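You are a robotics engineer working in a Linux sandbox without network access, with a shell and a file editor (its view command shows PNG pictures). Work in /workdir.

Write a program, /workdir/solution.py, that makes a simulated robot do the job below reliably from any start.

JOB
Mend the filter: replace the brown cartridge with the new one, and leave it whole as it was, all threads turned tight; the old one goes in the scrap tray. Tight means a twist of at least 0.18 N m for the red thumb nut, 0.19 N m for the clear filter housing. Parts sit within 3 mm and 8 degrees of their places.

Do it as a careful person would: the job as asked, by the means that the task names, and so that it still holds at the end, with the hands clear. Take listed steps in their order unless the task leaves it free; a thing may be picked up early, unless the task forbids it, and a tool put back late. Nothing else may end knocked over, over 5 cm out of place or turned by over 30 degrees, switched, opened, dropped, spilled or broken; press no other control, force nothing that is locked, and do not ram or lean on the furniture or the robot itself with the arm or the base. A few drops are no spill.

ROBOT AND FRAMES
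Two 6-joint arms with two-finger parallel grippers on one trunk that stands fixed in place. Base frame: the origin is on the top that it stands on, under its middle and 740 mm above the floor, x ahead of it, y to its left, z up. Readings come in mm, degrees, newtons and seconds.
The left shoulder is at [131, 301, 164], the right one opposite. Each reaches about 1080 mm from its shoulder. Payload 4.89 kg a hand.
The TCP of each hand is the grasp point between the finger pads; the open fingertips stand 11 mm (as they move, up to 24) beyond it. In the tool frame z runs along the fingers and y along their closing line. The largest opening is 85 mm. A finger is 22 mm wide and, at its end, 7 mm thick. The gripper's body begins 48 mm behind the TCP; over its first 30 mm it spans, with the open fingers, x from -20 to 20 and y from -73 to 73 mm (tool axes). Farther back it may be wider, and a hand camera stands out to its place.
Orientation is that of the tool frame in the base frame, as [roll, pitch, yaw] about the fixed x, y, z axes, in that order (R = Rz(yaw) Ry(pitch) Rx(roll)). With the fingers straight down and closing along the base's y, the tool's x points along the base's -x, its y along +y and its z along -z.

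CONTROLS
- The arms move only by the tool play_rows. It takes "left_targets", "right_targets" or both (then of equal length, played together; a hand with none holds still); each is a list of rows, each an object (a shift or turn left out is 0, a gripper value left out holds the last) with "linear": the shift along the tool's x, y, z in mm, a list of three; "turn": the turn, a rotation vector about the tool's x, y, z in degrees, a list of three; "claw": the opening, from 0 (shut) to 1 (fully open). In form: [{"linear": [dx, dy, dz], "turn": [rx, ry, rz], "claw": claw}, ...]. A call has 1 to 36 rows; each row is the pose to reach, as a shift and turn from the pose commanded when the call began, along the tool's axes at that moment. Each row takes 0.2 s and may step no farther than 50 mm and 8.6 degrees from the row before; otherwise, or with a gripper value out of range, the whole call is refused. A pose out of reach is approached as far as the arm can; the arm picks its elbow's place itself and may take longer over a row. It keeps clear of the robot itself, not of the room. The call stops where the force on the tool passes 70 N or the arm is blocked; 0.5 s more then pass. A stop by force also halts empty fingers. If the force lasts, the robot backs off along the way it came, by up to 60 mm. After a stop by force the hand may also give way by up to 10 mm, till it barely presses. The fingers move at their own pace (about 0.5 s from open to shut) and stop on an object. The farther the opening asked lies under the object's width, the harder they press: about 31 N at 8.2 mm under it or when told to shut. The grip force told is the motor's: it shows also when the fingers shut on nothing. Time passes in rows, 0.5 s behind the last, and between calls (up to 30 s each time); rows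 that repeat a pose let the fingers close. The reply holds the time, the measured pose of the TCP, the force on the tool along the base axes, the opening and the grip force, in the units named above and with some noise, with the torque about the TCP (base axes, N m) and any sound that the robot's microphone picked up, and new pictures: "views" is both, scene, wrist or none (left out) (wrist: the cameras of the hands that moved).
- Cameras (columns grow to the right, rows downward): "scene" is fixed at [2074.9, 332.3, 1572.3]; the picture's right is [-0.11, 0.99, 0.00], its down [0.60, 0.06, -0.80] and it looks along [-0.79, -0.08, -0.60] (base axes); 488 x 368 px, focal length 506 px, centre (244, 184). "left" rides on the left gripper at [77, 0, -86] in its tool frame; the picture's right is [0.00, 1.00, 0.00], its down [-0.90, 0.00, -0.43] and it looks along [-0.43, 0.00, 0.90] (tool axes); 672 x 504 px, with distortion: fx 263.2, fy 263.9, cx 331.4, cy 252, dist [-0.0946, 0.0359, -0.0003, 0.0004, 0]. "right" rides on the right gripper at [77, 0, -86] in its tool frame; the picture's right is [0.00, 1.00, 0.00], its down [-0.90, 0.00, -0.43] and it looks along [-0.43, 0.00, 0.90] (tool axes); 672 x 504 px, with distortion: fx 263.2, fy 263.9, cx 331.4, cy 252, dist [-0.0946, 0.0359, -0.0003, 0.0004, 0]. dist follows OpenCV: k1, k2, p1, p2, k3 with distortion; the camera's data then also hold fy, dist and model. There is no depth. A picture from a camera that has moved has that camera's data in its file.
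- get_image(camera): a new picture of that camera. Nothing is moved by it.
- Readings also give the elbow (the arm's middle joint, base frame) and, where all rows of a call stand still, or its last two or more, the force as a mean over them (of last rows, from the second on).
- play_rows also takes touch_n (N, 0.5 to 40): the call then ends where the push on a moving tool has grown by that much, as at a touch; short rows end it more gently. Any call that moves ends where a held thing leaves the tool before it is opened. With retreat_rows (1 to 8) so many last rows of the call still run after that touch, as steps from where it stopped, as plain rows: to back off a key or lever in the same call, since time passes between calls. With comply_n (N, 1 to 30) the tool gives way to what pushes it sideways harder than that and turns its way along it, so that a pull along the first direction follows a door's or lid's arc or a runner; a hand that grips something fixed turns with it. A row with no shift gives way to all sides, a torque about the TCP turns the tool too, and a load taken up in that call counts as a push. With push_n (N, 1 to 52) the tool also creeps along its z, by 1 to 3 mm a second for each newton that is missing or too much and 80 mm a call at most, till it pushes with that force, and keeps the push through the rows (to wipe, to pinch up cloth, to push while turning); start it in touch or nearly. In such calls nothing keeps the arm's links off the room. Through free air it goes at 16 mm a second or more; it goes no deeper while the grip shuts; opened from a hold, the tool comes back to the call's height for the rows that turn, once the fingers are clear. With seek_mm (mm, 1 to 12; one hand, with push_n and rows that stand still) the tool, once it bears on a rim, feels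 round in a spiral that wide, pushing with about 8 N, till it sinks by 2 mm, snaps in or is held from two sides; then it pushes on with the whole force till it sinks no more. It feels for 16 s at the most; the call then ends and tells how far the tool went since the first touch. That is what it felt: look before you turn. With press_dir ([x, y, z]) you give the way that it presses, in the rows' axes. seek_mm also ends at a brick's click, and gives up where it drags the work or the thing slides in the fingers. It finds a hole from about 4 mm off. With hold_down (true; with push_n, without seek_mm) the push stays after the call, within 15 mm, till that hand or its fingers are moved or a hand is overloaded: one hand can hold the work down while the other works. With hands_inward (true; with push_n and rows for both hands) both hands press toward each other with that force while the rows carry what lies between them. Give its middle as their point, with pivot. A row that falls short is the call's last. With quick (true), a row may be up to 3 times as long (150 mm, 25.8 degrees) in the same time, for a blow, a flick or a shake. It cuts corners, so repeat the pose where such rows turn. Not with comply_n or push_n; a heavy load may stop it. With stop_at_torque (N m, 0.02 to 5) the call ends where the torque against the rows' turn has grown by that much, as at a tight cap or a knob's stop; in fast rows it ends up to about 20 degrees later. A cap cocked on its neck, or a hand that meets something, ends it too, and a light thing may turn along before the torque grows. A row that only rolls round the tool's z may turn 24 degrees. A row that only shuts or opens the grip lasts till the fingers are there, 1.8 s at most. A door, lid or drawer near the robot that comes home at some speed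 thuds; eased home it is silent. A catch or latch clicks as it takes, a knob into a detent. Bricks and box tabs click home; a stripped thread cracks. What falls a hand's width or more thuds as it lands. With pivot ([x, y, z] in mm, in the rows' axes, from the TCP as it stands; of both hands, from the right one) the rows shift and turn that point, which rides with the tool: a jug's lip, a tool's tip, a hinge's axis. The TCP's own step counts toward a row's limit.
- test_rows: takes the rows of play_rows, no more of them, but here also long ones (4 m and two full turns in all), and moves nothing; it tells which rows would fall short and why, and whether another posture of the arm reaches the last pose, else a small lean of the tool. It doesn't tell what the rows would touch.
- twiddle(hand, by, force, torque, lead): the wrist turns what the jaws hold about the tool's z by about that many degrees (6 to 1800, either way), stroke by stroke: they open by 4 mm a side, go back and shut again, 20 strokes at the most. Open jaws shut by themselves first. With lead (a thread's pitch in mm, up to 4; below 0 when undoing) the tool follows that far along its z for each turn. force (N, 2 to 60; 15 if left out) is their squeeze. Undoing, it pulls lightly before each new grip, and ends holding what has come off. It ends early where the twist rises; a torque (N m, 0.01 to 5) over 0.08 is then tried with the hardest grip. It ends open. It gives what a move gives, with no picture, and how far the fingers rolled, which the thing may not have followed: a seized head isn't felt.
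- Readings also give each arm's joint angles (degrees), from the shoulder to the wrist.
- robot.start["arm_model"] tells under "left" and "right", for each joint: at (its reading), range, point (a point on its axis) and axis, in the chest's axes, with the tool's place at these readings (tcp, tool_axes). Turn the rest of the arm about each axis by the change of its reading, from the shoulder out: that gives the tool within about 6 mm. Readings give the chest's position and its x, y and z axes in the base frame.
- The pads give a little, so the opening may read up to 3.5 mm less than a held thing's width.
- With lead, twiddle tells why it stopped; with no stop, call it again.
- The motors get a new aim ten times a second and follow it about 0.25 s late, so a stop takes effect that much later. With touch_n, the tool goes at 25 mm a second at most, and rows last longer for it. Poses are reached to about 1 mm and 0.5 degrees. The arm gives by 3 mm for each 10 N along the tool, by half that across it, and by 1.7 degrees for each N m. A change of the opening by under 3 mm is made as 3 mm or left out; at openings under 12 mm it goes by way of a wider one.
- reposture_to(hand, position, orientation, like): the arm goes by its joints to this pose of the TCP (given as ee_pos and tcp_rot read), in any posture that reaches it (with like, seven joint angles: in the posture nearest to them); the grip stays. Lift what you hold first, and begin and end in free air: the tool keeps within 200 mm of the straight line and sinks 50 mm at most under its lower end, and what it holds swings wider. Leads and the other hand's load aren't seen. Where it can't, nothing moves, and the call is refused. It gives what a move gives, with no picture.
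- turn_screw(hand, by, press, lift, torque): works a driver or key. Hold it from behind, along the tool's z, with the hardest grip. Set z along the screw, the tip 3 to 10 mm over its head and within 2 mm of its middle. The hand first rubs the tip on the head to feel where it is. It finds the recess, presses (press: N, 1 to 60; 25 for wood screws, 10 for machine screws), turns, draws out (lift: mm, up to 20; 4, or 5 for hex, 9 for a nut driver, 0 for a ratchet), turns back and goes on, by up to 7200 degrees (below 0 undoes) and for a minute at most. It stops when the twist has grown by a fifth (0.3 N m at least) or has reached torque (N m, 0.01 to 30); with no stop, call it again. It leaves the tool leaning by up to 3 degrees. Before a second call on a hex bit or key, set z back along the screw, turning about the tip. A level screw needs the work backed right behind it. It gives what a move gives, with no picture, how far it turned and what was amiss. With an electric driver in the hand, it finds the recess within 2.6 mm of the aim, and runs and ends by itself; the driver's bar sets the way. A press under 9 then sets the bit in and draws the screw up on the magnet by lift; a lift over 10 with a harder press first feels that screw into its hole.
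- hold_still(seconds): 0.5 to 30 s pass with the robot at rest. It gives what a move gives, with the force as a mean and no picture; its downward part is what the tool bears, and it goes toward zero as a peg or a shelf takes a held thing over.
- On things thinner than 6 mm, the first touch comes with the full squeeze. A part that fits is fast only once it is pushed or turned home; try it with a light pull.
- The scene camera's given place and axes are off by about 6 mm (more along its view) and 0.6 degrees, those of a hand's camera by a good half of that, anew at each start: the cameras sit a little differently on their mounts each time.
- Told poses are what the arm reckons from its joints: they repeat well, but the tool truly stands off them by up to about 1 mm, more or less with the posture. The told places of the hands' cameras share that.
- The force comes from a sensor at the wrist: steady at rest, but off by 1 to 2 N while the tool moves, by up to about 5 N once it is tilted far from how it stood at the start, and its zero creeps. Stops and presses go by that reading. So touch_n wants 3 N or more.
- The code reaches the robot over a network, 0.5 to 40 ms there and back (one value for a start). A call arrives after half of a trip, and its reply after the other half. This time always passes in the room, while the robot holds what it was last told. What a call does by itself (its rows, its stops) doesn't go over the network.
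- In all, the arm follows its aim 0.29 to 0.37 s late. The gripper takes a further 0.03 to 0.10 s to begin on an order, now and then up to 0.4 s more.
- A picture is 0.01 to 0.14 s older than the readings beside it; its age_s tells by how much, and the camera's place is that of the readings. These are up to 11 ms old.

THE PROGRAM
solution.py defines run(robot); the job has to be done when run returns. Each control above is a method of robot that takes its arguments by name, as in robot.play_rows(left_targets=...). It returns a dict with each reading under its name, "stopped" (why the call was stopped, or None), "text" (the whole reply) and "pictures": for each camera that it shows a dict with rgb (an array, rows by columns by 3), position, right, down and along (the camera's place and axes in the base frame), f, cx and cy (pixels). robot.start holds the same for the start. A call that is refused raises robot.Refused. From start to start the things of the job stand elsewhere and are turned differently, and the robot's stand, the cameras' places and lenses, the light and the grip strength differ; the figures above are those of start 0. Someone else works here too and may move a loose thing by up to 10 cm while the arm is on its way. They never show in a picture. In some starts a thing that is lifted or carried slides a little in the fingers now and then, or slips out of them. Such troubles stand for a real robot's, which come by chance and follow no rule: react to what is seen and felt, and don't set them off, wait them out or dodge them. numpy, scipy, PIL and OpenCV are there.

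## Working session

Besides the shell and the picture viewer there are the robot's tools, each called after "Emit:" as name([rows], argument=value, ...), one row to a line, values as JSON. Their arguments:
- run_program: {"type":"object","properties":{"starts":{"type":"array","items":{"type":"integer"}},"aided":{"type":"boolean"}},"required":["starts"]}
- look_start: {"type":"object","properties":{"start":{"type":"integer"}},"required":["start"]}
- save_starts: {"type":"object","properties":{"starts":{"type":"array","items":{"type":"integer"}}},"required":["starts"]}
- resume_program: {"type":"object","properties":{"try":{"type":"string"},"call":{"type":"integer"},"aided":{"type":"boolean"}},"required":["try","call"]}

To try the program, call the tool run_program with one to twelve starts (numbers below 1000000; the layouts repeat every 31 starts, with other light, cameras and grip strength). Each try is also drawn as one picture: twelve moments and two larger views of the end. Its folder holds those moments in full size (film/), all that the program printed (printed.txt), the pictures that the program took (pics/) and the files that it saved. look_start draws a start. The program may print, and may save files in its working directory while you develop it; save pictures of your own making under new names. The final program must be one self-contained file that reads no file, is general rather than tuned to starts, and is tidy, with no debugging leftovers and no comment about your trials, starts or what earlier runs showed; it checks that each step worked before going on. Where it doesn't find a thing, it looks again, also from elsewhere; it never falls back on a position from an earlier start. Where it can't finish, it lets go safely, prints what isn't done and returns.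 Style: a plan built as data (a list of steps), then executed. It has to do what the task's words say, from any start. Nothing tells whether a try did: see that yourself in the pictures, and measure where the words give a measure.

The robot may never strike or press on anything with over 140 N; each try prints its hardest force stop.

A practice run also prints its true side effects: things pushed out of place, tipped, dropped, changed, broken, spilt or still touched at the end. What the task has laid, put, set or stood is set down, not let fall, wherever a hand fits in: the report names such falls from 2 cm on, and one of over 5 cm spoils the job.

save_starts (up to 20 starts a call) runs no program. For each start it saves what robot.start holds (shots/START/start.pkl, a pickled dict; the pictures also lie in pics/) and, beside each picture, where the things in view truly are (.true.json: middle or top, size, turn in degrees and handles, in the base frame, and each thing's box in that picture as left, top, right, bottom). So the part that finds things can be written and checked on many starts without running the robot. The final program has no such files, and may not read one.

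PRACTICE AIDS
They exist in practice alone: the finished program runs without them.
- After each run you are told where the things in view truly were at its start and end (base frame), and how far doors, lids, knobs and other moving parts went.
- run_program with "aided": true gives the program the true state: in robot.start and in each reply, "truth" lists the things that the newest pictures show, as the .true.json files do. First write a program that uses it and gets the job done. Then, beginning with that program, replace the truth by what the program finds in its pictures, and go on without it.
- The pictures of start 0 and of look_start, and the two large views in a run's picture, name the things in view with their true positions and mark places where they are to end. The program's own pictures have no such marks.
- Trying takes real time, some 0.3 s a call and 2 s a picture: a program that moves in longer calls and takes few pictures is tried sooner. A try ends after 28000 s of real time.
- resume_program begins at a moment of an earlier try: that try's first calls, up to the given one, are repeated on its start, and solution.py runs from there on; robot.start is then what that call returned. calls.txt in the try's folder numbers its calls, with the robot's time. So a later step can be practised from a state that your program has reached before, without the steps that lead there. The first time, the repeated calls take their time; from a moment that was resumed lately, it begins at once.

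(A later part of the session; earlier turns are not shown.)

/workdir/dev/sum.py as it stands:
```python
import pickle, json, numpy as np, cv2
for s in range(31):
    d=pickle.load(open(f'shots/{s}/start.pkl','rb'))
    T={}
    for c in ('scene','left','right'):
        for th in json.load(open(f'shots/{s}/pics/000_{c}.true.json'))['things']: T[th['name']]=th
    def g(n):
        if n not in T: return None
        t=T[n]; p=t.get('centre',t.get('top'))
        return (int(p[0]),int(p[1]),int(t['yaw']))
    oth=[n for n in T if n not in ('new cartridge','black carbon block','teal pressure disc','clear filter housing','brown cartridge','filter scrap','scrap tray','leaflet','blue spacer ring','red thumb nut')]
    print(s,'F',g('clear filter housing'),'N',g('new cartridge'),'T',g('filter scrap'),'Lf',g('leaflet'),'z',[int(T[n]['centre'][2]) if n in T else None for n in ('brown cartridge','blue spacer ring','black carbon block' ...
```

```bash
cd /workdir && cat src/f_job.py; cat dev/rec.py; cat dev/build.py
```

```text
# --------------------------------------------------------------------------- the work

class Lost(Trouble):
    """The part is not in the fingers, or not where it was thought to be."""


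class Job:
    def __init__(self, robot):
        self.arms = [Arm(robot, side) for side in ("left", "right")]
        self.arm = self.idle = None
        self.scene = Scene()
        self.views = []              # overviews of the table
        self.sightings = []          # close pictures of the screwed-on parts, for the camera's calibration
        self.load = self.held = None     # the part in the fingers, and the middle of its underside in the tool's frame
        self.screwed = {HOUSING, NUT}

    # ----- getting about

    def others(self):
        return self.idle.linkage.solids(self.idle.told)

    def balls(self, gap):
        return hand_balls(gap) if self.load is None else np.r_[hand_balls(gap), load_balls(self.load, self.held)]

    def way(self, goal, gap=None):
        balls = self.balls(max(gap or 0, self.arm.gap))
        return route(self.arm.linkage, self.arm.told, goal, self.scene.solids() + self.others(), balls)

    def go(self, goals, gap=None):
        """Take the hand to the first of these poses that can be reached."""
        for goal in goals:
            way = self.way(goal, gap)
            if way:
                self.arm.follow(way, gap)
                return
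        raise Trouble("the hand has no free way to where it is needed")

    def go_over(self, part, foot):
        """Bring the hand over `foot`, turned so that it has room to go down to the part there."""
        linkage, hover = self.arm.linkage, self.scene.hover(foot)
        rooms = self.scene.rooms(linkage, self.scene.solids(foot) + self.others(), part, foot)
        rooms = np.minimum(rooms, np.minimum(np.roll(rooms, 1), np.roll(rooms, -1)) + 8)
        rolls = linkage.solve(np.array([pose(hover, yaw, part.tilt, part.held) for yaw in YAWS]))[1]
        merit = np.minimum(rooms, 1.3 * AMPLE) - np.abs(rolls - linkage.solve(self.arm.told[None])[1]) / 40
        yaws = [YAWS[i] for i in np.argsort(-merit)[:6] if rooms[i] > SCANT - 4]
        self.go([pose(hover, yaw, part.tilt, part.held) for yaw in yaws], None if self.load else part.opening)

    def aim(self, part, foot):
        """The pose, turned as the hand is, that has the part at `foot` in the fingers."""
        return pose(foot, self.arm.told[3], part.tilt, part.held if self.load is None else self.held)

    # ----- getting to know the table

    def survey(self):
        """Look round from high up, the arms pointing as they do, till the things on the table are found."""
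        scene, points = self.scene, []
        swings = [arm.linkage.swing(arm.told) for arm in self.arms]
        for turn, tilts in ((0, (5, 50)), (45, (25, 55)), (-45, (25, 55))):
            for (arm, other), swing in zip((self.arms, self.arms[::-1]), swings):
                for tilt in tilts:
                    wrists = [arm.linkage.wrist_at(swing, out, z) for out, z in ((480, 700), (430, 700), (400, 745))]
                    yaw = 180 + turn + math.degrees(math.atan2(wrists[0][1], wrists[0][0] + 400))
                    poses = np.array([pose(w, yaw, tilt, (0, 0, -arm.linkage.tool)) for w in wrists])
                    solids = TRUNK + other.linkage.solids(other.told)
                    if arm.linkage.room(np.r_[between(arm.told, poses[0], 20, 8), poses], solids, hand_balls(OPEN)).min() > SCANT:
                        views = []
                        for p in poses:
                            arm.follow([p])
                            views.append(arm.look())
                        points.append(textured_points(views))
                        self.views += views[::2]
            scene.leaflet = find_leaflet(np.concatenate(points))
            filters = candidates(self.views, HOUSING, (250, 0), 600, HOUSING.seat, scene.leaflet, 2.5)
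            if filters and filters[0][1] > 0.6:
                self.set_axis(filters[0][0])
                if self.take_stock() and scene.leaflet:
                    return
        if scene.axis is None:
            raise Trouble("the filter is not to be seen")

    def set_axis(self, axis):
        scene = self.scene
        mounted = list(scene.place) if scene.axis is None else [p for p, foot in scene.place.items() if scene.on_rod(foot)]
        scene.axis = at(axis, 0)
        for part in mounted or (HOUSING, NUT, DISC, CARBON, SPACER, OLD):
            scene.place[part] = at(axis, part.seat)

    def take_stock(self):
        """Find the base's turn, the tray and the new cartridge in the overviews; tell whether all are there."""
        scene = self.scene
        scene.turn = find_turn(self.views, scene.axis)
        scene.tray = find_tray(self.views, scene.axis, 500, scene.leaflet) or scene.tray
        found = [foot for foot, score in candidates(self.views, NEW, scene.axis, 400, 0, scene.leaflet, 1.6)
                 if score > 0.55 and apart(foot, scene.axis) > PLATE[1] + 15]
        if found:
            scene.place[NEW] = found[0]
        return bool(scene.tray and found)

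    def choose_arm(self):
        """One arm does the work; the other one is put out of its way."""
        options = [(*arrange(self.scene, worker, idle), worker, idle) for worker, idle in (self.arms, self.arms[::-1])]
        _, rest, self.arm, self.idle = max(options, key=lambda option: option[0])
        if rest is None:
            raise Trouble("neither arm has room to work")
        self.idle.follow([rest])

    def measure_filter(self):
        """Look at the housing's cap from several sides: that gives both its axis and the camera's true place."""
        axis = self.scene.axis
        low, high, _ = self.scene.stroke(self.arm.linkage, self.others())
        middle = (low + high) / 2
        for yaw, tilt, z in ((high, 0, 330), (middle, 20, 370), (low, 0, 330), (low, 0, 235), (middle, 25, 250),
                             (middle, 0, 235), (high, 0, 235)):
            way = self.way(pose(at(axis, z), yaw, tilt), OPEN)
            if way:
                self.arm.follow(way, OPEN)
                self.sightings.append((self.arm.look(), HOUSING))
        self.calibrate()
        far, self.views = self.views, [view for view, _ in self.sightings]
        if not self.take_stock():
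            self.views += far
            self.take_stock()

    def measure_nut(self):
        """The nut on its rod, seen from close by, refines the calibration for things between the fingers."""
        low, high, _ = self.scene.stroke(self.arm.linkage, self.others())
        foot = self.scene.place[NUT]
        self.go([pose(self.scene.hover(foot), high, 0, NUT.held)], 70)
        turn = self.arm.told[3] - high
        for yaw, lift in ((high, 32), (high, 2), (low, 2), (low, 32)):
            self.arm.follow([pose(foot + lift * UP, yaw + turn, 0, NUT.held)])
            self.sightings.append((self.arm.look(), NUT))
        self.calibrate()

    def calibrate(self):
        if len(self.sightings) < 4:
            raise Trouble("the hand has no room to look at the filter")
        axis, self.arm.mount, miss = calibrate(self.sightings, self.scene.axis)
        if miss > 0.7:
            raise Trouble("the pictures of the filter don't agree")
        self.set_axis(axis)

    # ----- taking and setting down

    def take(self, part):
        """Get the part into the fingers, from wherever it is."""
        if part in self.screwed:
            self.unscrew(part)
        else:
            foot = self.approach(part)
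            if not self.descend(self.aim(part, foot), part.height + 12, 6):
                self.arm.follow([self.aim(part, self.scene.hover(foot))])
                raise Lost(f"the fingers met something on their way to the {part.name}")
            self.grip(part)
        foot = self.scene.place.pop(part)
        self.load, self.held = part, part.held
        self.arm.line(self.aim(part, self.scene.hover(foot)), mm=12)
        self.check_hold(foot)

    def approach(self, part):
        """Go over the part and see where exactly it stands."""
        scene = self.scene
        for _ in range(4):
            foot = scene.place[part]
            self.go_over(part, foot)
            view = self.arm.look()
            if scene.on_rod(foot):
                return foot
            found = candidates([view], part, foot, 140, foot[2], scene.leaflet, 1.0)
            if not found or found[0][1] < 0.3:
                raise Trouble(f"the {part.name} is not to be seen")
            scene.place[part] = measure(view, part, found[0][0], (5, 5, 0))[0]
            if apart(scene.place[part], foot) < 12:
                return scene.place[part]
        raise Trouble(f"the {part.name} doesn't stay in its place")

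    def descend(self, goal, careful, force):
        """Go down to a pose, feeling the way for the last `careful` mm; tell whether nothing was met."""
        if self.arm.told[2] > goal[2] + careful:
            self.arm.follow([raised(goal, careful)])
        return self.arm.line(goal, mm=5, touch_n=force)

    def grip(self, part):
        self.arm.fingers(0)
        if abs(self.arm.gap - part.width) > 3.5:
            self.arm.fingers(part.opening)
            self.arm.follow([self.aim(part, self.scene.hover(self.scene.place[part]))])
            raise Lost(f"the fingers did not close on the {part.name}")

    def check_hold(self, foot):
        part = self.load
        if abs(self.arm.gap - part.width) > 3.5:
            self.load = None
            self.scene.place[part] = foot
            raise Lost(f"the {part.name} slipped out of the fingers")

    def see_load(self):
        """Measure how the part sits in the fingers."""
        view = self.arm.look()
        foot, agree = measure(view, self.load, view.tcp + view.tool @ self.held, (3, 3, 2))
        self.held = (foot - view.tcp) @ view.tool
        return view

    def release(self, foot):
        part = self.load
        self.arm.fingers(part.opening)
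        self.load = None
        self.scene.place[part] = foot
        self.arm.line(self.aim(part, self.scene.hover(foot)), mm=20)

    def set_down(self, foot):
        """Lower the held part till it stands on the level of `foot`, and let go."""
        part = self.load
        self.descend(self.aim(part, foot - 4 * UP), 14, 4)
        self.check_hold(foot)
        if abs((self.arm.tcp + self.arm.axes @ self.held)[2] - foot[2]) > 3.5 or not self.arm.stopped:
            raise Trouble(f"the {part.name} did not come to stand")
        self.release(foot)

    def aside(self, part):
        foot = self.scene.spot(self.arm.linkage, self.others(), part)
        self.go_over(part, foot)
        self.check_hold(foot)
        self.see_load()
        self.set_down(foot)

    def into_tray(self, part):
        for _ in range(3):
            foot = at(self.scene.tray[0], 4)
            self.go_over(part, foot)
            self.check_hold(foot)
            view = self.see_load()
            self.scene.tray = find_tray([view], foot, 130, self.scene.leaflet) or self.scene.tray
            if apart(self.scene.tray[0], foot) < 12:
                break
        self.set_down(foot)

    def onto_rod(self, part):
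        rest = at(self.scene.axis, part.seat + part.thread)
        self.go_over(part, rest)
        self.check_hold(rest)
        self.see_load()
        self.descend(self.aim(part, rest - 4 * UP), ROD_TOP + 12 - rest[2], 6)
        short = (self.arm.tcp + self.arm.axes @ self.held)[2] - rest[2]
        if short > 3:
            raise Trouble(f"the {part.name} does not go onto the rod")
        if part.thread:
            self.screw_on(part)
        else:
            self.release(rest)

    def move(self, part, put):
        """Take a part and put it somewhere; if it gets lost on the way, begin again."""
        for attempts_left in range(4, -1, -1):
            try:
                self.take(part)
                return put(self, part)
            except Lost:
                if not attempts_left:
                    raise

    # ----- threads

    def rolling(self):
        """The yaws (low, high) for strokes over the filter, as the hand is turned now."""
        low, high, _ = self.scene.stroke(self.arm.linkage, self.others())
        linkage = self.arm.linkage
        for turn in (0, -360, 360, -720):
            goal = np.r_[self.arm.told[:3], (low + high) / 2 + turn, 0]
            if linkage.solve(between(self.arm.told, goal, 20, 8))[0].all():
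                return low + turn, high + turn
        raise Trouble("the wrist can't turn over the filter")

    def unscrew(self, part):
        """Turn the part off its thread stroke by stroke, and end holding it."""
        arm, seat = self.arm, self.scene.place[part]
        grip_at = lambda rise, yaw: pose(seat + rise * UP, yaw, 0, part.held)
        low, _, _ = self.scene.stroke(arm.linkage, self.others())
        self.go([grip_at(35, low)], part.opening)
        low, high = self.rolling()
        lead, rise = part.pitch * (high - low) / 360, 0.0
        if not self.descend(grip_at(0, low), 35, 8):
            raise Trouble(f"the fingers met something on their way to the {part.name}")
        while rise < 2.5 * part.thread:
            arm.line(grip_at(min(rise, part.thread), low), deg=20)
            slack = arm.force[2]
            self.grip(part)
            arm.line(grip_at(min(rise, part.thread) + lead + 0.5, high), deg=12)
            rise += lead
            if rise > part.thread - 2:
                arm.play(np.array([raised(arm.told, 2.5)] * 3))
                if arm.force[2] > slack - 4.5:
                    self.screwed.remove(part)
                    return
            arm.fingers(part.width + 14)
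        raise Trouble(f"the {part.name} does not come off its thread")

    def screw_on(self, part):
        """Turn the held part, which rests on its thread, till it is tight, and let go."""
        arm, seat = self.arm, at(self.scene.axis, part.seat)
        grip_at = lambda rise, yaw: pose(seat + rise * UP, yaw, 0, part.held)
        low, high = self.rolling()
        lead, rise = part.pitch * (high - low) / 360, part.thread
        arm.fingers(part.width + 14)
        self.load = None
        self.scene.place[part] = seat
        while True:
            arm.line(grip_at(max(rise, 0), high), deg=20)
            self.grip(part)
            start = arm.told[3]
            arm.line(grip_at(max(rise - lead - 0.5, -0.5), low), deg=12, stop_at_torque=0.1)
            rise -= part.pitch * (start - arm.told[3]) / 360
            stopped = arm.stopped
            arm.fingers(part.width + 14)
            if stopped and rise < part.thread / 2:
                break
            if rise < -part.thread:
                raise Trouble(f"the {part.name} does not take its thread")
        for _ in range(4):
            arm.line(grip_at(0, high), deg=20)
            arm.rest()
            zero = arm.twist
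            self.grip(part)
            while arm.told[3] > low and arm.twist - zero < part.tight + 0.13:
                arm.play(np.array([grip_at(0, arm.told[3] - (3 if part is HOUSING else 6))] * 2))
            twist = arm.twist - zero
            arm.fingers(part.width + 14)
            if twist >= part.tight + 0.13:
                self.screwed.add(part)
                arm.line(grip_at(45, arm.told[3]), mm=20)
                return
        raise Trouble(f"the {part.name} does not get tight")

    def withdraw(self):
        self.arm.follow([raised(self.arm.told, 110)], OPEN)
"""dev: record every picture with tool pose and truth; trace the job's calls"""
import pickle, sol, numpy as np, functools, time
N=[0]; TAG=['']; JOB=[None]; TRUE={}
np.set_printoptions(precision=1,suppress=True,linewidth=200)
NAMES={'clear housing':'clear filter housing','red thumb nut':'red thumb nut','teal disc':'teal pressure disc','carbon block':'black carbon block','blue spacer':'blue spacer ring','brown cartridge':'brown cartridge','new cartridge':'new cartridge'}
def short(x):
    if isinstance(x,sol.Part): return x.name.split()[-1] if 'cartr' not in x.name else x.name.split()[0]
    if isinstance(x,np.ndarray): return str(x) if x.size<8 else 'arr'
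    if isinstance(x,(float,np.floating)): return '%.2f'%x
    if isinstance(x,(list,tuple)): return '('+','.join(short(y) for y in x[:4])+')'
    if isinstance(x,sol.View): return 'v%d'%x.n
    if callable(x): return getattr(x,'__name__','f')
    if isinstance(x,(sol.Job,sol.Arm,sol.Scene,sol.Linkage,sol.Leaflet)): return ''
    return str(x)
def true(part):
    t=TRUE.get(NAMES[part.name]); 
    return t and (t['centre'],t['tilt'],t['yaw'])
def install(rows=True):
    def look(self):
        rep=self.robot.get_image(camera=self.side); P=rep['pictures'][self.side]; self.read(rep)
        N[0]+=1; J=JOB[0]
        pickle.dump(dict(P,tcp=self.tcp,R=self.axes,gap=self.gap,side=self.side,mount=self.mount,eye=self.eye,told=self.told,truth=rep.get('truth'),load=J and J.load and J.load.name,held=J and J.held),open('v%03d%s.pkl'%(N[0],TAG[0]),'wb'))
        v=sol.View(P,self.tcp,self.axes,self.gap,self.eye,self.mount); v.n=N[0]; v.truth=rep.get('truth')
        for t in v.truth or []: TRUE[t['name']]=t
        return v
    sol.Arm.look=look
    read=sol.Arm.read
    def rd(self,rep):
        read(self,rep); self.t=rep.get('t'); self.sq=rep[self.side+'_grasp_force']
        i=rep['text'].lower().find('sound') if rep.get('text') else -1
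        if i>=0 or 'heard' in (rep.get('text') or ''): print('      SOUND',self.t,rep['text'][max(i-20,0):i+120].replace('\n',' '))
    sol.Arm.read=rd
    play=sol.Arm.play
    def pl(self,poses,gap=None,**o):
        r=play(self,poses,gap,**o)
        if rows: print('        . t%.0f'%self.t,poses[-1],'at',self.tcp,'f',self.force,'tz %.2f gap %.1f sq %.0f'%(self.twist,self.gap,self.sq),*[f'{k[:5]}={v}' for k,v in o.items()],'' if r else 'STOP '+str(self.stopped)[:70])
        return r
    sol.Arm.play=pl
    init=sol.Job.__init__
    def ini(self,robot): init(self,robot); JOB[0]=self
    sol.Job.__init__=ini
    def wrap(owner,name,ind='  '):
        f=getattr(owner,name)
        @functools.wraps(f)
        def g(*a,**k):
            t0=time.process_time()
            try: r=f(*a,**k)
            except sol.Trouble as e: print(ind+name,'!!',e); raise
            P=[x for x in a if isinstance(x,sol.Part)]
            print(ind+name,*[short(x) for x in a if short(x)],'->',short(r),'[%.0fs]'%(time.process_time()-t0) if time.process_time()-t0>3 else '',*(['TRUE',true(P[0])] if P and TRUE and owner is sol else []))
            return r
        setattr(owner,name,g)
    for n in ('candidates','measure','calibrate','find_tray','find_turn','arrange'): wrap(sol,n,'    ')
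    wrap(sol.Scene,'spot','    ')
    see=sol.Job.see_load
    def sl(self,*a,**k):
        r=see(self,*a,**k); print('  held',short(self.load),self.held-self.load.held); return r
    sol.Job.see_load=sl
def load(f,mount=None):
    P=pickle.load(open(f,'rb')); v=sol.View(P,P['tcp'],P['R'],P['gap'],P.get('eye',np.array([77,0,-86.])),P['mount'] if mount is None else mount); v.truth=P['truth']; v.side=P['side']; v.name=f; v.P=P; return v
import glob
src='\n'.join(open(f).read().rstrip('\n')+'\n\n' for f in sorted(glob.glob('/workdir/src/*.py'))).rstrip('\n')+'\n'
open('/workdir/sol.py','w').write(src)
```

```bash
cd /workdir && ls runs | tail -20; ls runs/016_start3 | head -50; cat runs/016_start3/printed.txt | cut -c1-200 | tail -130
```

```text
013_start3
014_start31
014_start35
014_start43
014_start55
014_start57
014_start59
015_start62
015_start63
015_start66
015_start67
015_start70
015_start73
015_start77
015_start80
015_start81
015_start86
015_start88
015_start90
016_start3
calls.txt
film
film.png
pics
printed.txt
solution.py
v001.pkl
v002.pkl
v003.pkl
v004.pkl
v005.pkl
v006.pkl
v007.pkl
v008.pkl
v009.pkl
v010.pkl
v011.pkl
v012.pkl
v013.pkl
v014.pkl
v015.pkl
v016.pkl
v017.pkl
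v018.pkl
v019.pkl
v020.pkl
v021.pkl
v022.pkl
v023.pkl
v024.pkl
v025.pkl
v026.pkl
    measure v18 housing [227.  -11.5  26. ] (5,5,2) -> ([227.6 -15.5  32.6],0.95)  TRUE ([226.0, -14.0, 107.0], 0, 45.0)
    candidates (v19) housing [230.  -12.5   0. ] 25 26 None 1.00 -> (([226.  -13.5  26. ],0.56))  TRUE ([226.0, -14.0, 107.0], 0, 45.0)
    measure v19 housing [226.  -13.5  26. ] (5,5,2) -> ([230.1 -13.5  33. ],0.95)  TRUE ([226.0, -14.0, 107.0], 0, 45.0)
    calibrate ((v13,housing),(v14,housing),(v15,housing),(v16,housing)) [230.  -12.5   0. ] -> ([227.9 -13.7   0. ],[-1.  -1.1  6.8 -0.   0.   0. ],0.30) 
    find_turn (v13,v14,v15,v16) [227.9 -13.7   0. ] -> 46 
    find_tray (v13,v14,v15,v16) [227.9 -13.7   0. ] 500 -> ([482.9 156.3   0. ],65) 
    candidates (v13,v14,v15,v16) new [227.9 -13.7   0. ] 400 0 1.60 -> (([325.5 -71.3   0. ],3.33)) [4s] TRUE ([323.0, -72.0, 20.0], 0, 74.0)
Done: measure the filter
        . t88 [227.9 -13.7 229.   90.    0. ] at [228.  -13.5 228.6] f [ 0.  -0.1 -0.7] tz 0.00 gap 57.3 sq 0 
        . t90 [227.9 -13.7 194.   90.    0. ] at [227.6 -14.  194.4] f [ 0.1  0.2 -0.1] tz -0.01 gap 57.3 sq 0 touch=8 
        . t91 [227.9 -13.7 194.   90.    0. ] at [227.6 -14.  194.5] f [-0.1  0.1 -0.2] tz 0.00 gap 57.3 sq 0 
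        . t93 [227.9 -13.7 194.   90.    0. ] at [227.2 -14.  194.6] f [-2.8  0.   0.3] tz -0.04 gap 39.6 sq 25 
        . t98 [227.9 -13.7 196.  270.    0. ] at [227.1 -13.9 196.3] f [-4.6 -0.6 -0.3] tz -0.05 gap 39.6 sq 25 
        . t100 [227.9 -13.7 196.  270.    0. ] at [227.1 -13.9 196.3] f [-0.6 -0.4 -0.8] tz 0.00 gap 54.1 sq 0 
        . t103 [227.9 -13.7 195.5  90.    0. ] at [228.1 -14.1 195.7] f [-0.1 -0.4 -0.5] tz 0.00 gap 54.1 sq 0 
        . t104 [227.9 -13.7 195.5  90.    0. ] at [227.1 -13.8 195.7] f [-2.7 -0.5 -0.1] tz -0.01 gap 39.6 sq 26 
        . t109 [227.9 -13.7 197.5 270.    0. ] at [226.8 -14.2 197.3] f [-3.3 -0.2 -1.1] tz -0.04 gap 39.6 sq 26 
        . t110 [227.9 -13.7 197.5 270.    0. ] at [227.8 -14.1 198.3] f [-1.  -0.4 -1. ] tz 0.00 gap 54.1 sq 0 
        . t114 [227.9 -13.7 197.   90.    0. ] at [228.2 -13.9 197.4] f [ 0.  -0.4 -0.8] tz 0.00 gap 54.1 sq 0 
        . t116 [227.9 -13.7 197.   90.    0. ] at [227.  -13.9 197.6] f [-3.1 -0.4 -0.1] tz -0.02 gap 39.6 sq 26 
        . t121 [227.9 -13.7 199.  270.    0. ] at [226.9 -13.9 199.1] f [-4.  -0.9 -0.1] tz -0.04 gap 39.6 sq 26 
        . t122 [227.9 -13.7 201.5 270.    0. ] at [226.9 -13.9 199.1] f [-2.9  0.8 -7.4] tz -0.05 gap 39.6 sq 25 
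        . t124 [227.9 -13.7 201.5 270.    0. ] at [226.9 -13.9 199.1] f [-0.  -0.5 -0.9] tz 0.00 gap 54.1 sq 0 
        . t127 [227.9 -13.7 198.5  90.    0. ] at [228.1 -14.  199.4] f [ 0.1 -0.2 -0.6] tz -0.01 gap 54.1 sq 0 
        . t129 [227.9 -13.7 198.5  90.    0. ] at [227.1 -13.8 199.3] f [-3.1 -0.4  0.2] tz -0.04 gap 39.6 sq 26 
        . t134 [227.9 -13.7 200.5 270.    0. ] at [227.  -14.2 201. ] f [-3.5 -1.6 -0.2] tz -0.05 gap 39.6 sq 26 
        . t135 [227.9 -13.7 203.  270.    0. ] at [227.  -14.2 201. ] f [-2.7 -0.6 -5.3] tz -0.05 gap 39.6 sq 25 
        . t137 [227.9 -13.7 203.  270.    0. ] at [226.9 -14.2 201. ] f [ 0.1 -1.1 -0.8] tz -0.02 gap 54.1 sq 0 
        . t140 [227.9 -13.7 200.   90.    0. ] at [228.2 -14.1 200.3] f [ 0.3 -0.2 -0.5] tz 0.00 gap 54.1 sq 0 
        . t142 [227.9 -13.7 200.   90.    0. ] at [227.1 -14.1 200.4] f [-2.2 -0.5  0.1] tz -0.02 gap 39.6 sq 25 
        . t147 [227.9 -13.7 202.  270.    0. ] at [227.5 -14.1 201.7] f [ 0.   0.  -0.3] tz -0.01 gap 39.6 sq 26 
        . t148 [227.9 -13.7 204.5 270.    0. ] at [227.5 -14.2 204.4] f [-0.3 -0.3 -1.5] tz -0.01 gap 39.6 sq 26 
        . t152 [227.9 -13.7 338.  270.    0. ] at [227.4 -14.4 338.5] f [-0.2 -0.2 -1.8] tz 0.00 gap 39.6 sq 26 
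    spot (distance,distance,distance,distance) housing -> [167.9 146.3   0. ] 
        . t155 [167.9 146.3 338.  290.    0. ] at [167.8 145.7 338.2] f [ 0.6 -0.7 -1.9] tz -0.01 gap 39.6 sq 26 
        . t157 [167.9 146.3 268.  290.    0. ] at [167.3 146.3 268.6] f [ 0.2 -0.4 -1. ] tz 0.00 gap 39.6 sq 26 
    measure v20 housing [167.7 146.1 100.6] (3,3,2) -> ([167.8 146.6  99.7],0.51)  TRUE ([166.0, 146.0, 181.0], 0, -115.0)
  held housing [-0.4 -0.3  0.9]
        . t159 [167.8 145.8 178.9 290.    0. ] at [167.9 146.  179.6] f [ 0.3  0.  -1.2] tz -0.01 gap 39.6 sq 25 
        . t161 [167.8 145.8 164.9 290.    0. ] at [167.6 146.  168.4] f [ 0.4 -0.6  0. ] tz 0.00 gap 39.6 sq 25 touch=4 STOP stopped in row 5 (right hand): the force on the tool changed by as muc
        . t162 [167.6 146.  168.4 289.9   0.1] at [167.6 146.  168.3] f [ 0.1 -0.4 -0.4] tz -0.01 gap 58.0 sq 0 
        . t164 [167.9 146.3 268.  289.9   0. ] at [168.3 145.8 268.2] f [ 0.2 -0.1 -0.7] tz -0.01 gap 58.0 sq 0 
Done: unscrew the housing and set it aside
        . t166 [227.9 -13.7 196.5 270.    0. ] at [228.5 -13.7 195.1] f [-0.1 -0.6 -0.6] tz -0.01 gap 69.9 sq 0 
        . t167 [227.9 -13.7 196.5 270.    0. ] at [228.2 -13.8 195.5] f [ 0.4 -0.3 -0.5] tz 0.00 gap 69.9 sq 0 
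        . t168 [227.9 -13.7 166.5 270.    0. ] at [227.6 -13.3 166.2] f [ 0.1 -0.8 -0.2] tz 0.00 gap 69.9 sq 0 
        . t175 [227.9 -13.7 166.5  90.    0. ] at [228.1 -13.3 166.6] f [ 0.3 -0.5 -0.2] tz -0.01 gap 69.9 sq 0 
        . t176 [227.9 -13.7 196.5  90.    0. ] at [227.9 -13.5 196.7] f [ 0.2 -0.2 -0.6] tz -0.02 gap 69.9 sq 0 
    candidates (v13) housing [227.9 -13.7   0. ] 25 26 None 1.00 -> (([228.9 -13.7  26. ],0.78))  TRUE ([167.0, 145.0, 81.0], 0, -115.0)
    measure v13 housing [228.9 -13.7  26. ] (5,5,2) -> ([228.  -13.7  26.2],0.92)  TRUE ([167.0, 145.0, 81.0], 0, -115.0)
    candidates (v14) housing [227.9 -13.7   0. ] 25 26 None 1.00 -> (([227.9 -14.7  26. ],0.78))  TRUE ([167.0, 145.0, 81.0], 0, -115.0)
    measure v14 housing [227.9 -14.7  26. ] (5,5,2) -> ([227.8 -13.4  24.1],0.83)  TRUE ([167.0, 145.0, 81.0], 0, -115.0)
    candidates (v15) housing [227.9 -13.7   0. ] 25 26 None 1.00 -> (([227.9 -13.7  26. ],0.79))  TRUE ([167.0, 145.0, 81.0], 0, -115.0)
    measure v15 housing [227.9 -13.7  26. ] (5,5,2) -> ([228.  -13.8  26.7],1.00)  TRUE ([167.0, 145.0, 81.0], 0, -115.0)
    candidates (v16) housing [227.9 -13.7   0. ] 25 26 None 1.00 -> (([227.9 -13.7  26. ],0.72))  TRUE ([167.0, 145.0, 81.0], 0, -115.0)
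    measure v16 housing [227.9 -13.7  26. ] (5,5,2) -> ([227.6 -13.6  26. ],0.98)  TRUE ([167.0, 145.0, 81.0], 0, -115.0)
    candidates (v17) housing [227.9 -13.7   0. ] 25 26 None 1.00 -> (([227.9 -13.7  26. ],0.78))  TRUE ([167.0, 145.0, 81.0], 0, -115.0)
    measure v17 housing [227.9 -13.7  26. ] (5,5,2) -> ([227.9 -13.4  25.4],0.98)  TRUE ([167.0, 145.0, 81.0], 0, -115.0)
    candidates (v18) housing [227.9 -13.7   0. ] 25 26 None 1.00 -> (([227.9 -12.7  26. ],0.73))  TRUE ([167.0, 145.0, 81.0], 0, -115.0)
    measure v18 housing [227.9 -12.7  26. ] (5,5,2) -> ([227.7 -13.5  26.1],0.95)  TRUE ([167.0, 145.0, 81.0], 0, -115.0)
    candidates (v19) housing [227.9 -13.7   0. ] 25 26 None 1.00 -> (([225.9 -13.7  26. ],0.72))  TRUE ([167.0, 145.0, 81.0], 0, -115.0)
    measure v19 housing [225.9 -13.7  26. ] (5,5,2) -> ([228.  -13.5  26.4],1.00)  TRUE ([167.0, 145.0, 81.0], 0, -115.0)
    candidates (v21) nut [227.9 -13.7   0. ] 25 138 None 1.00 -> (([227.9 -13.7 138. ],0.72))  TRUE ([226.0, -14.0, 145.0], 0, 45.0)
    measure v21 nut [227.9 -13.7 138. ] (5,5,2) -> ([227.6 -11.1 134.8],1.00)  TRUE ([226.0, -14.0, 145.0], 0, 45.0)
    candidates (v22) nut [227.9 -13.7   0. ] 25 138 None 1.00 -> (([227.9 -13.7 138. ],0.70))  TRUE ([226.0, -14.0, 145.0], 0, 45.0)
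    measure v22 nut [227.9 -13.7 138. ] (5,5,2) -> ([227.6 -10.7 135.4],1.00)  TRUE ([226.0, -14.0, 145.0], 0, 45.0)
    candidates (v23) nut [227.9 -13.7   0. ] 25 138 None 1.00 -> (([227.9 -13.7 138. ],0.69))  TRUE ([226.0, -14.0, 145.0], 0, 45.0)
    measure v23 nut [227.9 -13.7 138. ] (5,5,2) -> ([227.8 -17.  134. ],0.95)  TRUE ([226.0, -14.0, 145.0], 0, 45.0)
    candidates (v24) nut [227.9 -13.7   0. ] 25 138 None 1.00 -> (([227.9 -13.7 138. ],0.65))  TRUE ([226.0, -14.0, 145.0], 0, 45.0)
    measure v24 nut [227.9 -13.7 138. ] (5,5,2) -> ([227.9 -17.  133.8],0.99)  TRUE ([226.0, -14.0, 145.0], 0, 45.0)
    calibrate ((v13,housing),(v14,housing),(v15,housing),(v16,housing)) [227.9 -13.7   0. ] -> ([227.8 -13.7   0. ],[-1.2 -2.6  6.  -0.   0.  -0. ],0.40) 
Done: measure the nut
        . t182 [227.8 -13.7 199.5 180.    0. ] at [228.  -13.4 199.3] f [-0.2 -0.5 -0.9] tz 0.00 gap 48.8 sq 0 
        . t185 [227.8 -13.7 164.5 180.    0. ] at [228.1 -13.7 164.7] f [ 0.2 -0.3 -0.5] tz 0.00 gap 48.8 sq 0 touch=8 
        . t186 [227.8 -13.7 164.5 180.    0. ] at [228.1 -13.7 164.9] f [ 0.2 -0.4 -0.3] tz -0.01 gap 48.8 sq 0 
        . t187 [227.8 -13.7 164.5 180.    0. ] at [228.1 -13.9 165. ] f [ 0.1 -0.9  0.2] tz 0.01 gap 31.5 sq 26 
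        . t192 [227.8 -13.7 165.6 360.    0. ] at [225.9 -14.  165.7] f [-6.7 -0.2  0.9] tz -0.05 gap 31.5 sq 26 
        . t193 [227.8 -13.7 165.6 360.    0. ] at [225.9 -14.  165.7] f [-0.5  0.2 -0.8] tz -0.01 gap 45.5 sq 0 
        . t197 [227.8 -13.7 165.1 180.    0. ] at [228.  -14.  165.2] f [-0.1 -0.5 -0.7] tz 0.00 gap 45.5 sq 0 
        . t199 [227.8 -13.7 165.1 180.    0. ] at [228.  -14.  165.4] f [-0.1 -0.5 -0.6] tz -0.01 gap 31.5 sq 26 
        . t204 [227.8 -13.7 166.2 360.    0. ] at [226.2 -14.  166.3] f [-5.9  0.2  0.3] tz -0.04 gap 31.3 sq 25 
        . t205 [227.8 -13.7 166.2 360.    0. ] at [226.2 -14.  166.3] f [ 0.2  0.2 -0.5] tz 0.00 gap 45.5 sq 0 
        . t209 [227.8 -13.7 165.8 180.    0. ] at [228.  -14.2 165.9] f [ 0.1  0.1 -0.6] tz -0.01 gap 45.5 sq 0 
        . t210 [227.8 -13.7 165.8 180.    0. ] at [228.  -14.1 166. ] f [ 0.1  0.2 -0.3] tz -0.01 gap 31.3 sq 26 
        . t215 [227.8 -13.7 166.9 360.    0. ] at [226.2 -14.  166.7] f [-6.7  0.5  0.9] tz -0.03 gap 31.3 sq 26 
        . t216 [227.8 -13.7 166.9 360.    0. ] at [226.2 -14.  166.6] f [-0.3 -0.1 -0.2] tz -0.01 gap 45.3 sq 0 
        . t220 [227.8 -13.7 166.4 180.    0. ] at [228.1 -13.9 166.4] f [-0.4 -0.2 -0.6] tz -0.01 gap 45.3 sq 0 
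        . t222 [227.8 -13.7 166.4 180.    0. ] at [228.1 -13.9 166.5] f [-0.3  0.1 -0.2] tz -0.01 gap 31.3 sq 26 
        . t227 [227.8 -13.7 167.5 360.    0. ] at [226.1 -14.  167. ] f [-5.9 -0.3  0.3] tz -0.04 gap 31.3 sq 26 
        . t228 [227.8 -13.7 167.5 360.    0. ] at [226.1 -14.1 167. ] f [ 0.5 -0.3 -0.9] tz -0.02 gap 45.3 sq 0 
        . t232 [227.8 -13.7 167.  180.    0. ] at [227.9 -14.2 166.8] f [ 0.  -0.1 -0.3] tz -0.01 gap 45.3 sq 0 
        . t234 [227.8 -13.7 167.  180.    0. ] at [227.9 -14.1 167. ] f [-0.2  0.2 -0.1] tz 0.00 gap 31.3 sq 26 
        . t239 [227.8 -13.7 168.1 360.    0. ] at [226.1 -14.  167.7] f [-6.1  0.2 -1.2] tz -0.04 gap 31.3 sq 26 
        . t240 [227.8 -13.7 168.1 360.    0. ] at [226.1 -14.  167.6] f [ 0.1 -0.2 -1.1] tz -0.01 gap 45.3 sq 0 
        . t244 [227.8 -13.7 167.6 180.    0. ] at [228.  -14.1 167.5] f [-0.2 -0.3 -0.8] tz 0.00 gap 45.3 sq 0 
        . t245 [227.8 -13.7 167.6 180.    0. ] at [228.  -14.1 167.7] f [-0.1 -0.1 -0.3] tz 0.01 gap 31.3 sq 26 
        . t250 [227.8 -13.7 168.8 360.    0. ] at [226.2 -14.  168.3] f [-6.  -0.1  1. ] tz -0.04 gap 31.3 sq 25 
        . t252 [227.8 -13.7 168.8 360.    0. ] at [226.2 -14.  168.2] f [ 0.1  0.1 -0.5] tz -0.01 gap 45.3 sq 0 
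        . t255 [227.8 -13.7 168.2 180.    0. ] at [228.3 -14.  168.5] f [-0.3 -0.2 -0.7] tz 0.00 gap 45.3 sq 0 
        . t257 [227.8 -13.7 168.2 180.    0. ] at [228.3 -14.  168.6] f [-0.2 -0.1 -0.5] tz 0.01 gap 31.3 sq 26 
        . t262 [227.8 -13.7 169.4 360.    0. ] at [225.8 -14.1 169.1] f [-6.7 -0.8  0.8] tz -0.04 gap 31.3 sq 25 
        . t264 [227.8 -13.7 169.4 360.    0. ] at [225.8 -14.1 169.1] f [-0.2 -0.3 -0.4] tz -0.01 gap 45.3 sq 0 
        . t267 [227.8 -13.7 168.9 180.    0. ] at [227.9 -14.1 168.6] f [-0.4 -0.3 -0.5] tz -0.01 gap 45.3 sq 0 
        . t269 [227.8 -13.7 168.9 180.    0. ] at [227.9 -14.  168.8] f [-0.3 -0.2 -0.4] tz -0.01 gap 31.3 sq 26 
        . t274 [227.8 -13.7 170.  360.    0. ] at [226.3 -14.3 169.9] f [-6.7 -0.8  0.3] tz -0.05 gap 31.3 sq 25 
        . t275 [227.8 -13.7 170.  360.    0. ] at [226.3 -14.3 169.9] f [-0.  -0.3 -0.7] tz -0.02 gap 45.3 sq 0 
        . t279 [227.8 -13.7 169.5 180.    0. ] at [227.8 -14.  169.6] f [ 0.2 -0.3 -1. ] tz -0.03 gap 45.3 sq 0 
        . t281 [227.8 -13.7 169.5 180.    0. ] at [227.9 -13.9 169.8] f [ 0.1 -0.1 -1. ] tz -0.01 gap 31.3 sq 25 
        . t286 [227.8 -13.7 170.6 360.    0. ] at [226.7 -14.2 170.3] f [-3.2 -0.3 -0.3] tz -0.04 gap 30.8 sq 25 
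        . t287 [227.8 -13.7 173.1 360.    0. ] at [226.7 -14.2 170.3] f [-2.1  1.4 -8. ] tz 0.01 gap 30.8 sq 24 
        . t289 [227.8 -13.7 173.1 360.    0. ] at [226.7 -14.2 170.3] f [-0.1 -0.2 -1.1] tz -0.02 gap 44.9 sq 0 
        . t292 [227.8 -13.7 170.1 180.    0. ] at [227.8 -14.  170.6] f [-0.2  0.1 -0.6] tz -0.01 gap 44.9 sq 0 
        . t293 [227.8 -13.7 170.1 180.    0. ] at [227.9 -14.1 170.7] f [-0.1 -0.1 -0.1] tz 0.01 gap 30.8 sq 26 
        . t298 [227.8 -13.7 171.2 360.    0. ] at [226.2 -13.9 171.3] f [-6.7 -0.3  1.4] tz 0.01 gap 30.4 sq 26 
        . t300 [227.8 -13.7 173.8 360.    0. ] at [226.2 -14.  171.3] f [-5.9  0.6 -4.3] tz 0.02 gap 30.4 sq 26 
        . t301 [227.8 -13.7 196.5 360.    0. ] at [227.5 -14.2 196.9] f [-0.1 -0.1 -1. ] tz -0.02 gap 0.0 sq 21 STOP stopped in row 4 (right hand): the held thing left the tool; the comma
        . t303 [227.8 -13.7 196.5 380.    0. ] at [227.5 -14.2 196.7] f [ 0.1 -0.4 -0.6] tz -0.02 gap 48.8 sq 0 
        . t304 [227.8 -13.7 190.5 380.    0. ] at [227.8 -13.8 190.2] f [ 0.5  0.1 -0.7] tz -0.02 gap 48.8 sq 0 
        . t306 [227.8 -13.7 164.5 380.    0. ] at [227.6 -13.6 164.8] f [-0.2 -0.4 -0.9] tz -0.01 gap 48.8 sq 0 touch=6 
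        . t308 [227.8 -13.7 164.5 380.    0. ] at [227.8 -13.8 165. ] f [ 0.4 -1.1 -0. ] tz -0.03 gap 32.0 sq 26 
        . t310 [227.8 -13.7 196.5 380.    0. ] at [228.2 -13.2 196.6] f [ 0.   0.  -1.1] tz -0.03 gap 0.0 sq 21 STOP stopped in row 5 (right hand): the held thing left the tool; the comma
        . t312 [227.8 -13.7 196.5 380.    0. ] at [228.3 -13.3 196.3] f [ 0.2 -0.2 -1.1] tz -0.02 gap 48.8 sq 0 
        . t313 [227.8 -13.7 190.5 380.    0. ] at [227.7 -14.3 190.5] f [ 0.3 -0.2 -0.4] tz -0.01 gap 48.8 sq 0 
        . t315 [227.8 -13.7 164.5 380.    0. ] at [227.7 -13.9 164.5] f [-0.3 -0.4 -0.2] tz -0.01 gap 48.8 sq 0 touch=6 
        . t317 [227.8 -13.7 164.5 380.    0. ] at [227.6 -13.7 164.7] f [-0.2 -0.2  0.1] tz -0.04 gap 32.0 sq 26 
        . t318 [227.8 -13.7 196.5 380.    0. ] at [226.7 -14.2 174.8] f [-4.6 -4.9 14.5] tz 0.00 gap 32.0 sq 26 STOP stopped in row 5 (right hand): the force on the tool passed its limit 
    spot (distance,distance,distance,distance) nut -> [ 267.8 -153.7    0. ] 
        . t321 [ 267.8 -153.7  126.5  270.     0. ] at [237.3 -48.9 156.2] f [ 0.  -0.2  0. ] tz -0.01 gap 0.0 sq 21 STOP stopped in row 5 (right hand): the held thing left the tool; the comma
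Stopped: the right arm was held up on its way.
Not done: unscrew the nut and set it aside; set the disc aside; set the carbon block aside; set the spacer aside; put the brown cartridge in the scrap tray; put the new cartridge on; put the spacer ba
```

```bash
cd /workdir && python3 dev/sum.py; cat dev/plansim.py; cat dev/vw.py; cat solution.py
```

```text
0 F (191, 92, 45) N (192, -47, 134) T (338, 280, 9) Lf None z [58, None, 108, 132, None] [] [478, 513, 377] [474, -20, 390]
1 F (85, -85, 45) N (29, -255, -132) T (344, 70, 81) Lf None z [58, 83, 108, 132, 145] [] [474, -26, 424] [391, -521, 369]
2 F (156, -14, 45) N (20, -170, -133) T (322, 137, 57) Lf None z [58, 83, 108, 132, None] [] [518, 214, 405] [439, -179, 423]
3 F (226, -14, 45) N (323, -72, 74) T (490, 179, 68) Lf None z [58, None, 108, 132, None] [] [501, 252, 398] [514, -282, 398]
4 F (230, 0, -90) N (176, 291, 60) T None Lf (478, 237, -85) z [58, 83, 108, 132, 145] [] [487, 277, 340] [443, -171, 432]
5 F (50, -120, 45) N (92, -209, 22) T (235, 127, 70) Lf None z [58, None, 108, 132, None] [] [560, -24, 334] [390, -401, 433]
6 F (180, 50, -90) N (260, 219, -27) T (178, -180, -122) Lf (487, 346, -77) z [58, 83, 108, 132, None] [] [460, 319, 434] [454, -134, 437]
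7 F (120, -120, 45) N (193, -243, 78) T (385, 103, 80) Lf None z [58, 83, 108, 132, None] [] [381, -75, 430] [401, -525, 398]
8 F (230, 100, -90) N (315, 107, -12) T None Lf (523, 174, -111) z [58, 83, 108, 132, None] [] [607, 440, 354] [452, -143, 433]
9 F (226, 57, 45) N (212, -94, -22) T (409, 239, 22) Lf None z [58, 83, 108, 132, None] [] [448, 337, 433] [653, -282, 271]
10 F (120, -120, 45) N (96, -32, 111) T (255, 63, 70) Lf None z [58, 83, 108, 132, None] [] [468, -74, 435] [439, -436, 429]
11 F (130, 100, -90) N (0, 187, 136) T (30, -229, -60) Lf (468, 235, -97) z [58, 83, 108, 132, None] [] [370, 476, 422] [653, -281, 272]
12 F (50, -120, 45) N (53, -286, -124) T (166, 89, 34) Lf None z [58, 83, 108, 132, None] [] [473, -35, 402] [392, -478, 413]
13 F (191, 21, 45) N (322, -12, 29) T (398, 210, 65) Lf None z [58, 83, 108, 132, 145] [] [472, 302, 412] [455, -133, 419]
14 F (191, 21, 45) N (214, 158, 81) T (381, 220, 76) Lf None z [58, 83, 108, 132, None] [] [527, 422, 364] [513, -282, 364]
15 F (130, 100, -90) N (110, 271, 10) T (163, -107, -62) Lf (353, 319, -70) z [None, None, 108, None, None] [] [528, 578, 335] [513, -281, 335]
16 F (85, -85, 45) N (164, -149, 84) T (270, 196, 30) Lf None z [58, 83, 108, 132, None] [] [560, 23, 367] [546, -497, 402]
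17 F (230, 100, -90) N (112, 218, 130) T None Lf (447, 390, -97) z [58, 83, 108, 132, 145] [] [456, 459, 421] [472, -44, 408]
18 F (120, 0, 90) N (295, -192, -100) T (183, 258, 89) Lf None z [58, 83, 108, 132, 145] [] [512, 230, 427] [653, -282, 272]
19 F (420, 50, 90) N (628, -15, -81) T (449, 281, 110) Lf (201, -102, 80) z [58, 83, 108, 132, 145] [] [473, 369, 413] [470, -60, 435]
20 F (50, -120, 45) N (19, -266, 160) T (125, 147, 66) Lf None z [58, 83, 108, 132, None] [] [470, -68, 394] [504, -587, 368]
21 F (191, 92, 45) N (194, -121, -112) T (479, 288, 9) Lf None z [58, 83, 108, 132, None] [] [516, 454, 409] [474, -21, 396]
22 F (230, 100, -90) N (191, 275, -173) T None Lf (514, 436, -74) z [58, 83, 108, 132, None] [] [507, 431, 422] [472, -52, 392]
23 F (120, -120, 45) N (-2, -222, -58) T (307, 195, 20) Lf None z [58, 83, 108, 132, None] [] [472, -42, 427] [393, -507, 352]
24 F (262, -21, 135) N (337, -162, 104) T (12, 206, 112) Lf (171, -245, 134) z [58, 83, 108, 132, 145] [] [518, 213, 384] [424, -213, 385]
25 F (130, 100, -90) N (243, 42, -49) T (179, -115, -98) Lf (390, 349, -85) z [58, 83, 108, 132, None] [] [533, 417, 386] [473, -40, 430]
26 F (191, 92, 45) N (300, -77, -74) T (310, 352, 67) Lf None z [58, 83, 108, 132, None] [] [432, 570, 422] [653, -281, 271]
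27 F (230, 0, -90) N (117, 177, -103) T None Lf (474, 315, -102) z [58, 83, 108, 132, 145] [] [511, 231, 340] [501, -251, 338]
28 F (262, -21, 135) N (397, -49, -25) T (171, 217, 123) Lf (276, -372, 127) z [58, 83, 108, 132, None] [] [579, 219, 366] [530, -183, 379]
29 F (230, 0, -90) N (87, 173, -140) T (138, -197, -88) Lf (463, 327, -82) z [None, None, None, None, None] [] [537, 158, 380] [529, -304, 399]
30 F (230, 100, -90) N (227, 291, -70) T (116, -161, -80) Lf (509, 270, -103) z [58, 83, 108, 132, None] [] [432, 358, 433] [474, 13, 420]
"""offline test of the planner on the true layouts"""
import sys; sys.path[:0]=['/workdir','/workdir/dev']
import pickle, glob, json, numpy as np, time, types
from sol import *
np.set_printoptions(precision=0,suppress=True,linewidth=200)
LEAF={0:(-208,59,39),1:(-312,-62,44),5:(-290,-150,64),18:(-187,-184,95),26:(-204,106,38)}
def layout(s):
    st=pickle.load(open(f'shots/{s}/start.pkl','rb')); T={}
    for c in ('scene','left','right'):
        for th in json.load(open(f'shots/{s}/pics/000_{c}.true.json'))['things']: T[th['name']]=th
    S=Scene(); h=T['clear filter housing']; S.axis=at(h['centre'],0); S.turn=h['yaw']; A=flat_axes(S.turn)
    for p in (HOUSING,NUT,DISC,CARBON,SPACER,OLD): S.place[p]=at(S.axis,p.seat)
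    S.place[NEW]=at(T['new cartridge']['centre'],0)
    t=T.get('filter scrap'); S.tray=(at(t['top'],0),t['yaw']) if t else (S.axis+A@[280,-80,0],S.turn)
    if 'leaflet' in T: L=(*T['leaflet']['centre'][:2],T['leaflet']['yaw'])
    elif s in LEAF: L=LEAF[s]
    else: L=(*(S.axis+A@[-290,300,0])[:2],S.turn)
    S.leaflet=Leaflet(at(L,0)-96.5*heading(L[2]+90),L[2],225)
    return st,S
def arms(st):
    R=types.SimpleNamespace(start=dict(st,stopped=None)); A=[Arm(R,s) for s in ('left','right')]
    for a in A:
        W=a.linkage.wrist_at(a.linkage.swing(a.told),480,700); a.told=pose(W,180+math.degrees(math.atan2(W[1],W[0]+400)),50,(0,0,-242))
    return A
if __name__=='__main__':
  for s in map(int,sys.argv[1:]):
    t0=time.time(); st,S=layout(s); A=arms(st)
    opts=[(arrange(S,w,i),w,i) for w,i in (A,A[::-1])]
    (sc,way),w,i=max(opts,key=lambda o:o[0][0]); sw=i.linkage.swing(i.told); i.told=way; others=i.linkage.solids(i.told)
    print(s,w.side,np.array([o[0][0] for o in opts]),'idle swing %.0f->%.0f'%(sw,i.linkage.swing(i.told)),'stroke',np.array(S.stroke(w.linkage,others)),end=' ')
    del S.place[HOUSING]
    for p in (HOUSING,NUT,DISC,CARBON,SPACER):
        S.place.pop(p,None)
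        try: S.place[p]=S.spot(w.linkage,others,p); print((S.place[p]-S.axis)[:2],end='')
        except Trouble as e: print('NOSPOT',end='')
    print(' rooms',np.array([S.rooms(w.linkage,S.solids(f)+others,p,f).max() for p,f in S.duties()]),'%.0fs'%(time.time()-t0))
import sys, pickle, cv2, numpy as np
# usage: vw.py out cols scale [x0,y0,x1,y1] files...
out,cols,sc=sys.argv[1],int(sys.argv[2]),float(sys.argv[3]); fs=sys.argv[4:]; crop=None
if ',' in fs[0]: crop=[int(x) for x in fs[0].split(',')]; fs=fs[1:]
ims=[]
for f in fs:
    im=cv2.cvtColor(pickle.load(open(f,'rb'))['rgb'],cv2.COLOR_RGB2BGR) if f.endswith('pkl') else cv2.imread(f)
    if crop: im=im[crop[1]:crop[3],crop[0]:crop[2]]
    im=cv2.resize(im,None,fx=sc,fy=sc,interpolation=cv2.INTER_CUBIC if sc>1 else cv2.INTER_AREA)
    if ims and im.shape!=ims[0].shape: im=cv2.resize(im,ims[0].shape[1::-1])
    cv2.putText(im,f.split('/')[-1][:-4],(3,14),0,0.5,(0,255,255),1)
    ims.append(im)
while len(ims)%cols: ims.append(np.zeros_like(ims[0]))
cv2.imwrite(out,np.vstack([np.hstack(ims[i:i+cols]) for i in range(0,len(ims),cols)]))
import sys; sys.path[:0]=['/workdir','/workdir/dev']
import sol, rec; rec.install()
def run(robot): sol.run(robot)
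```

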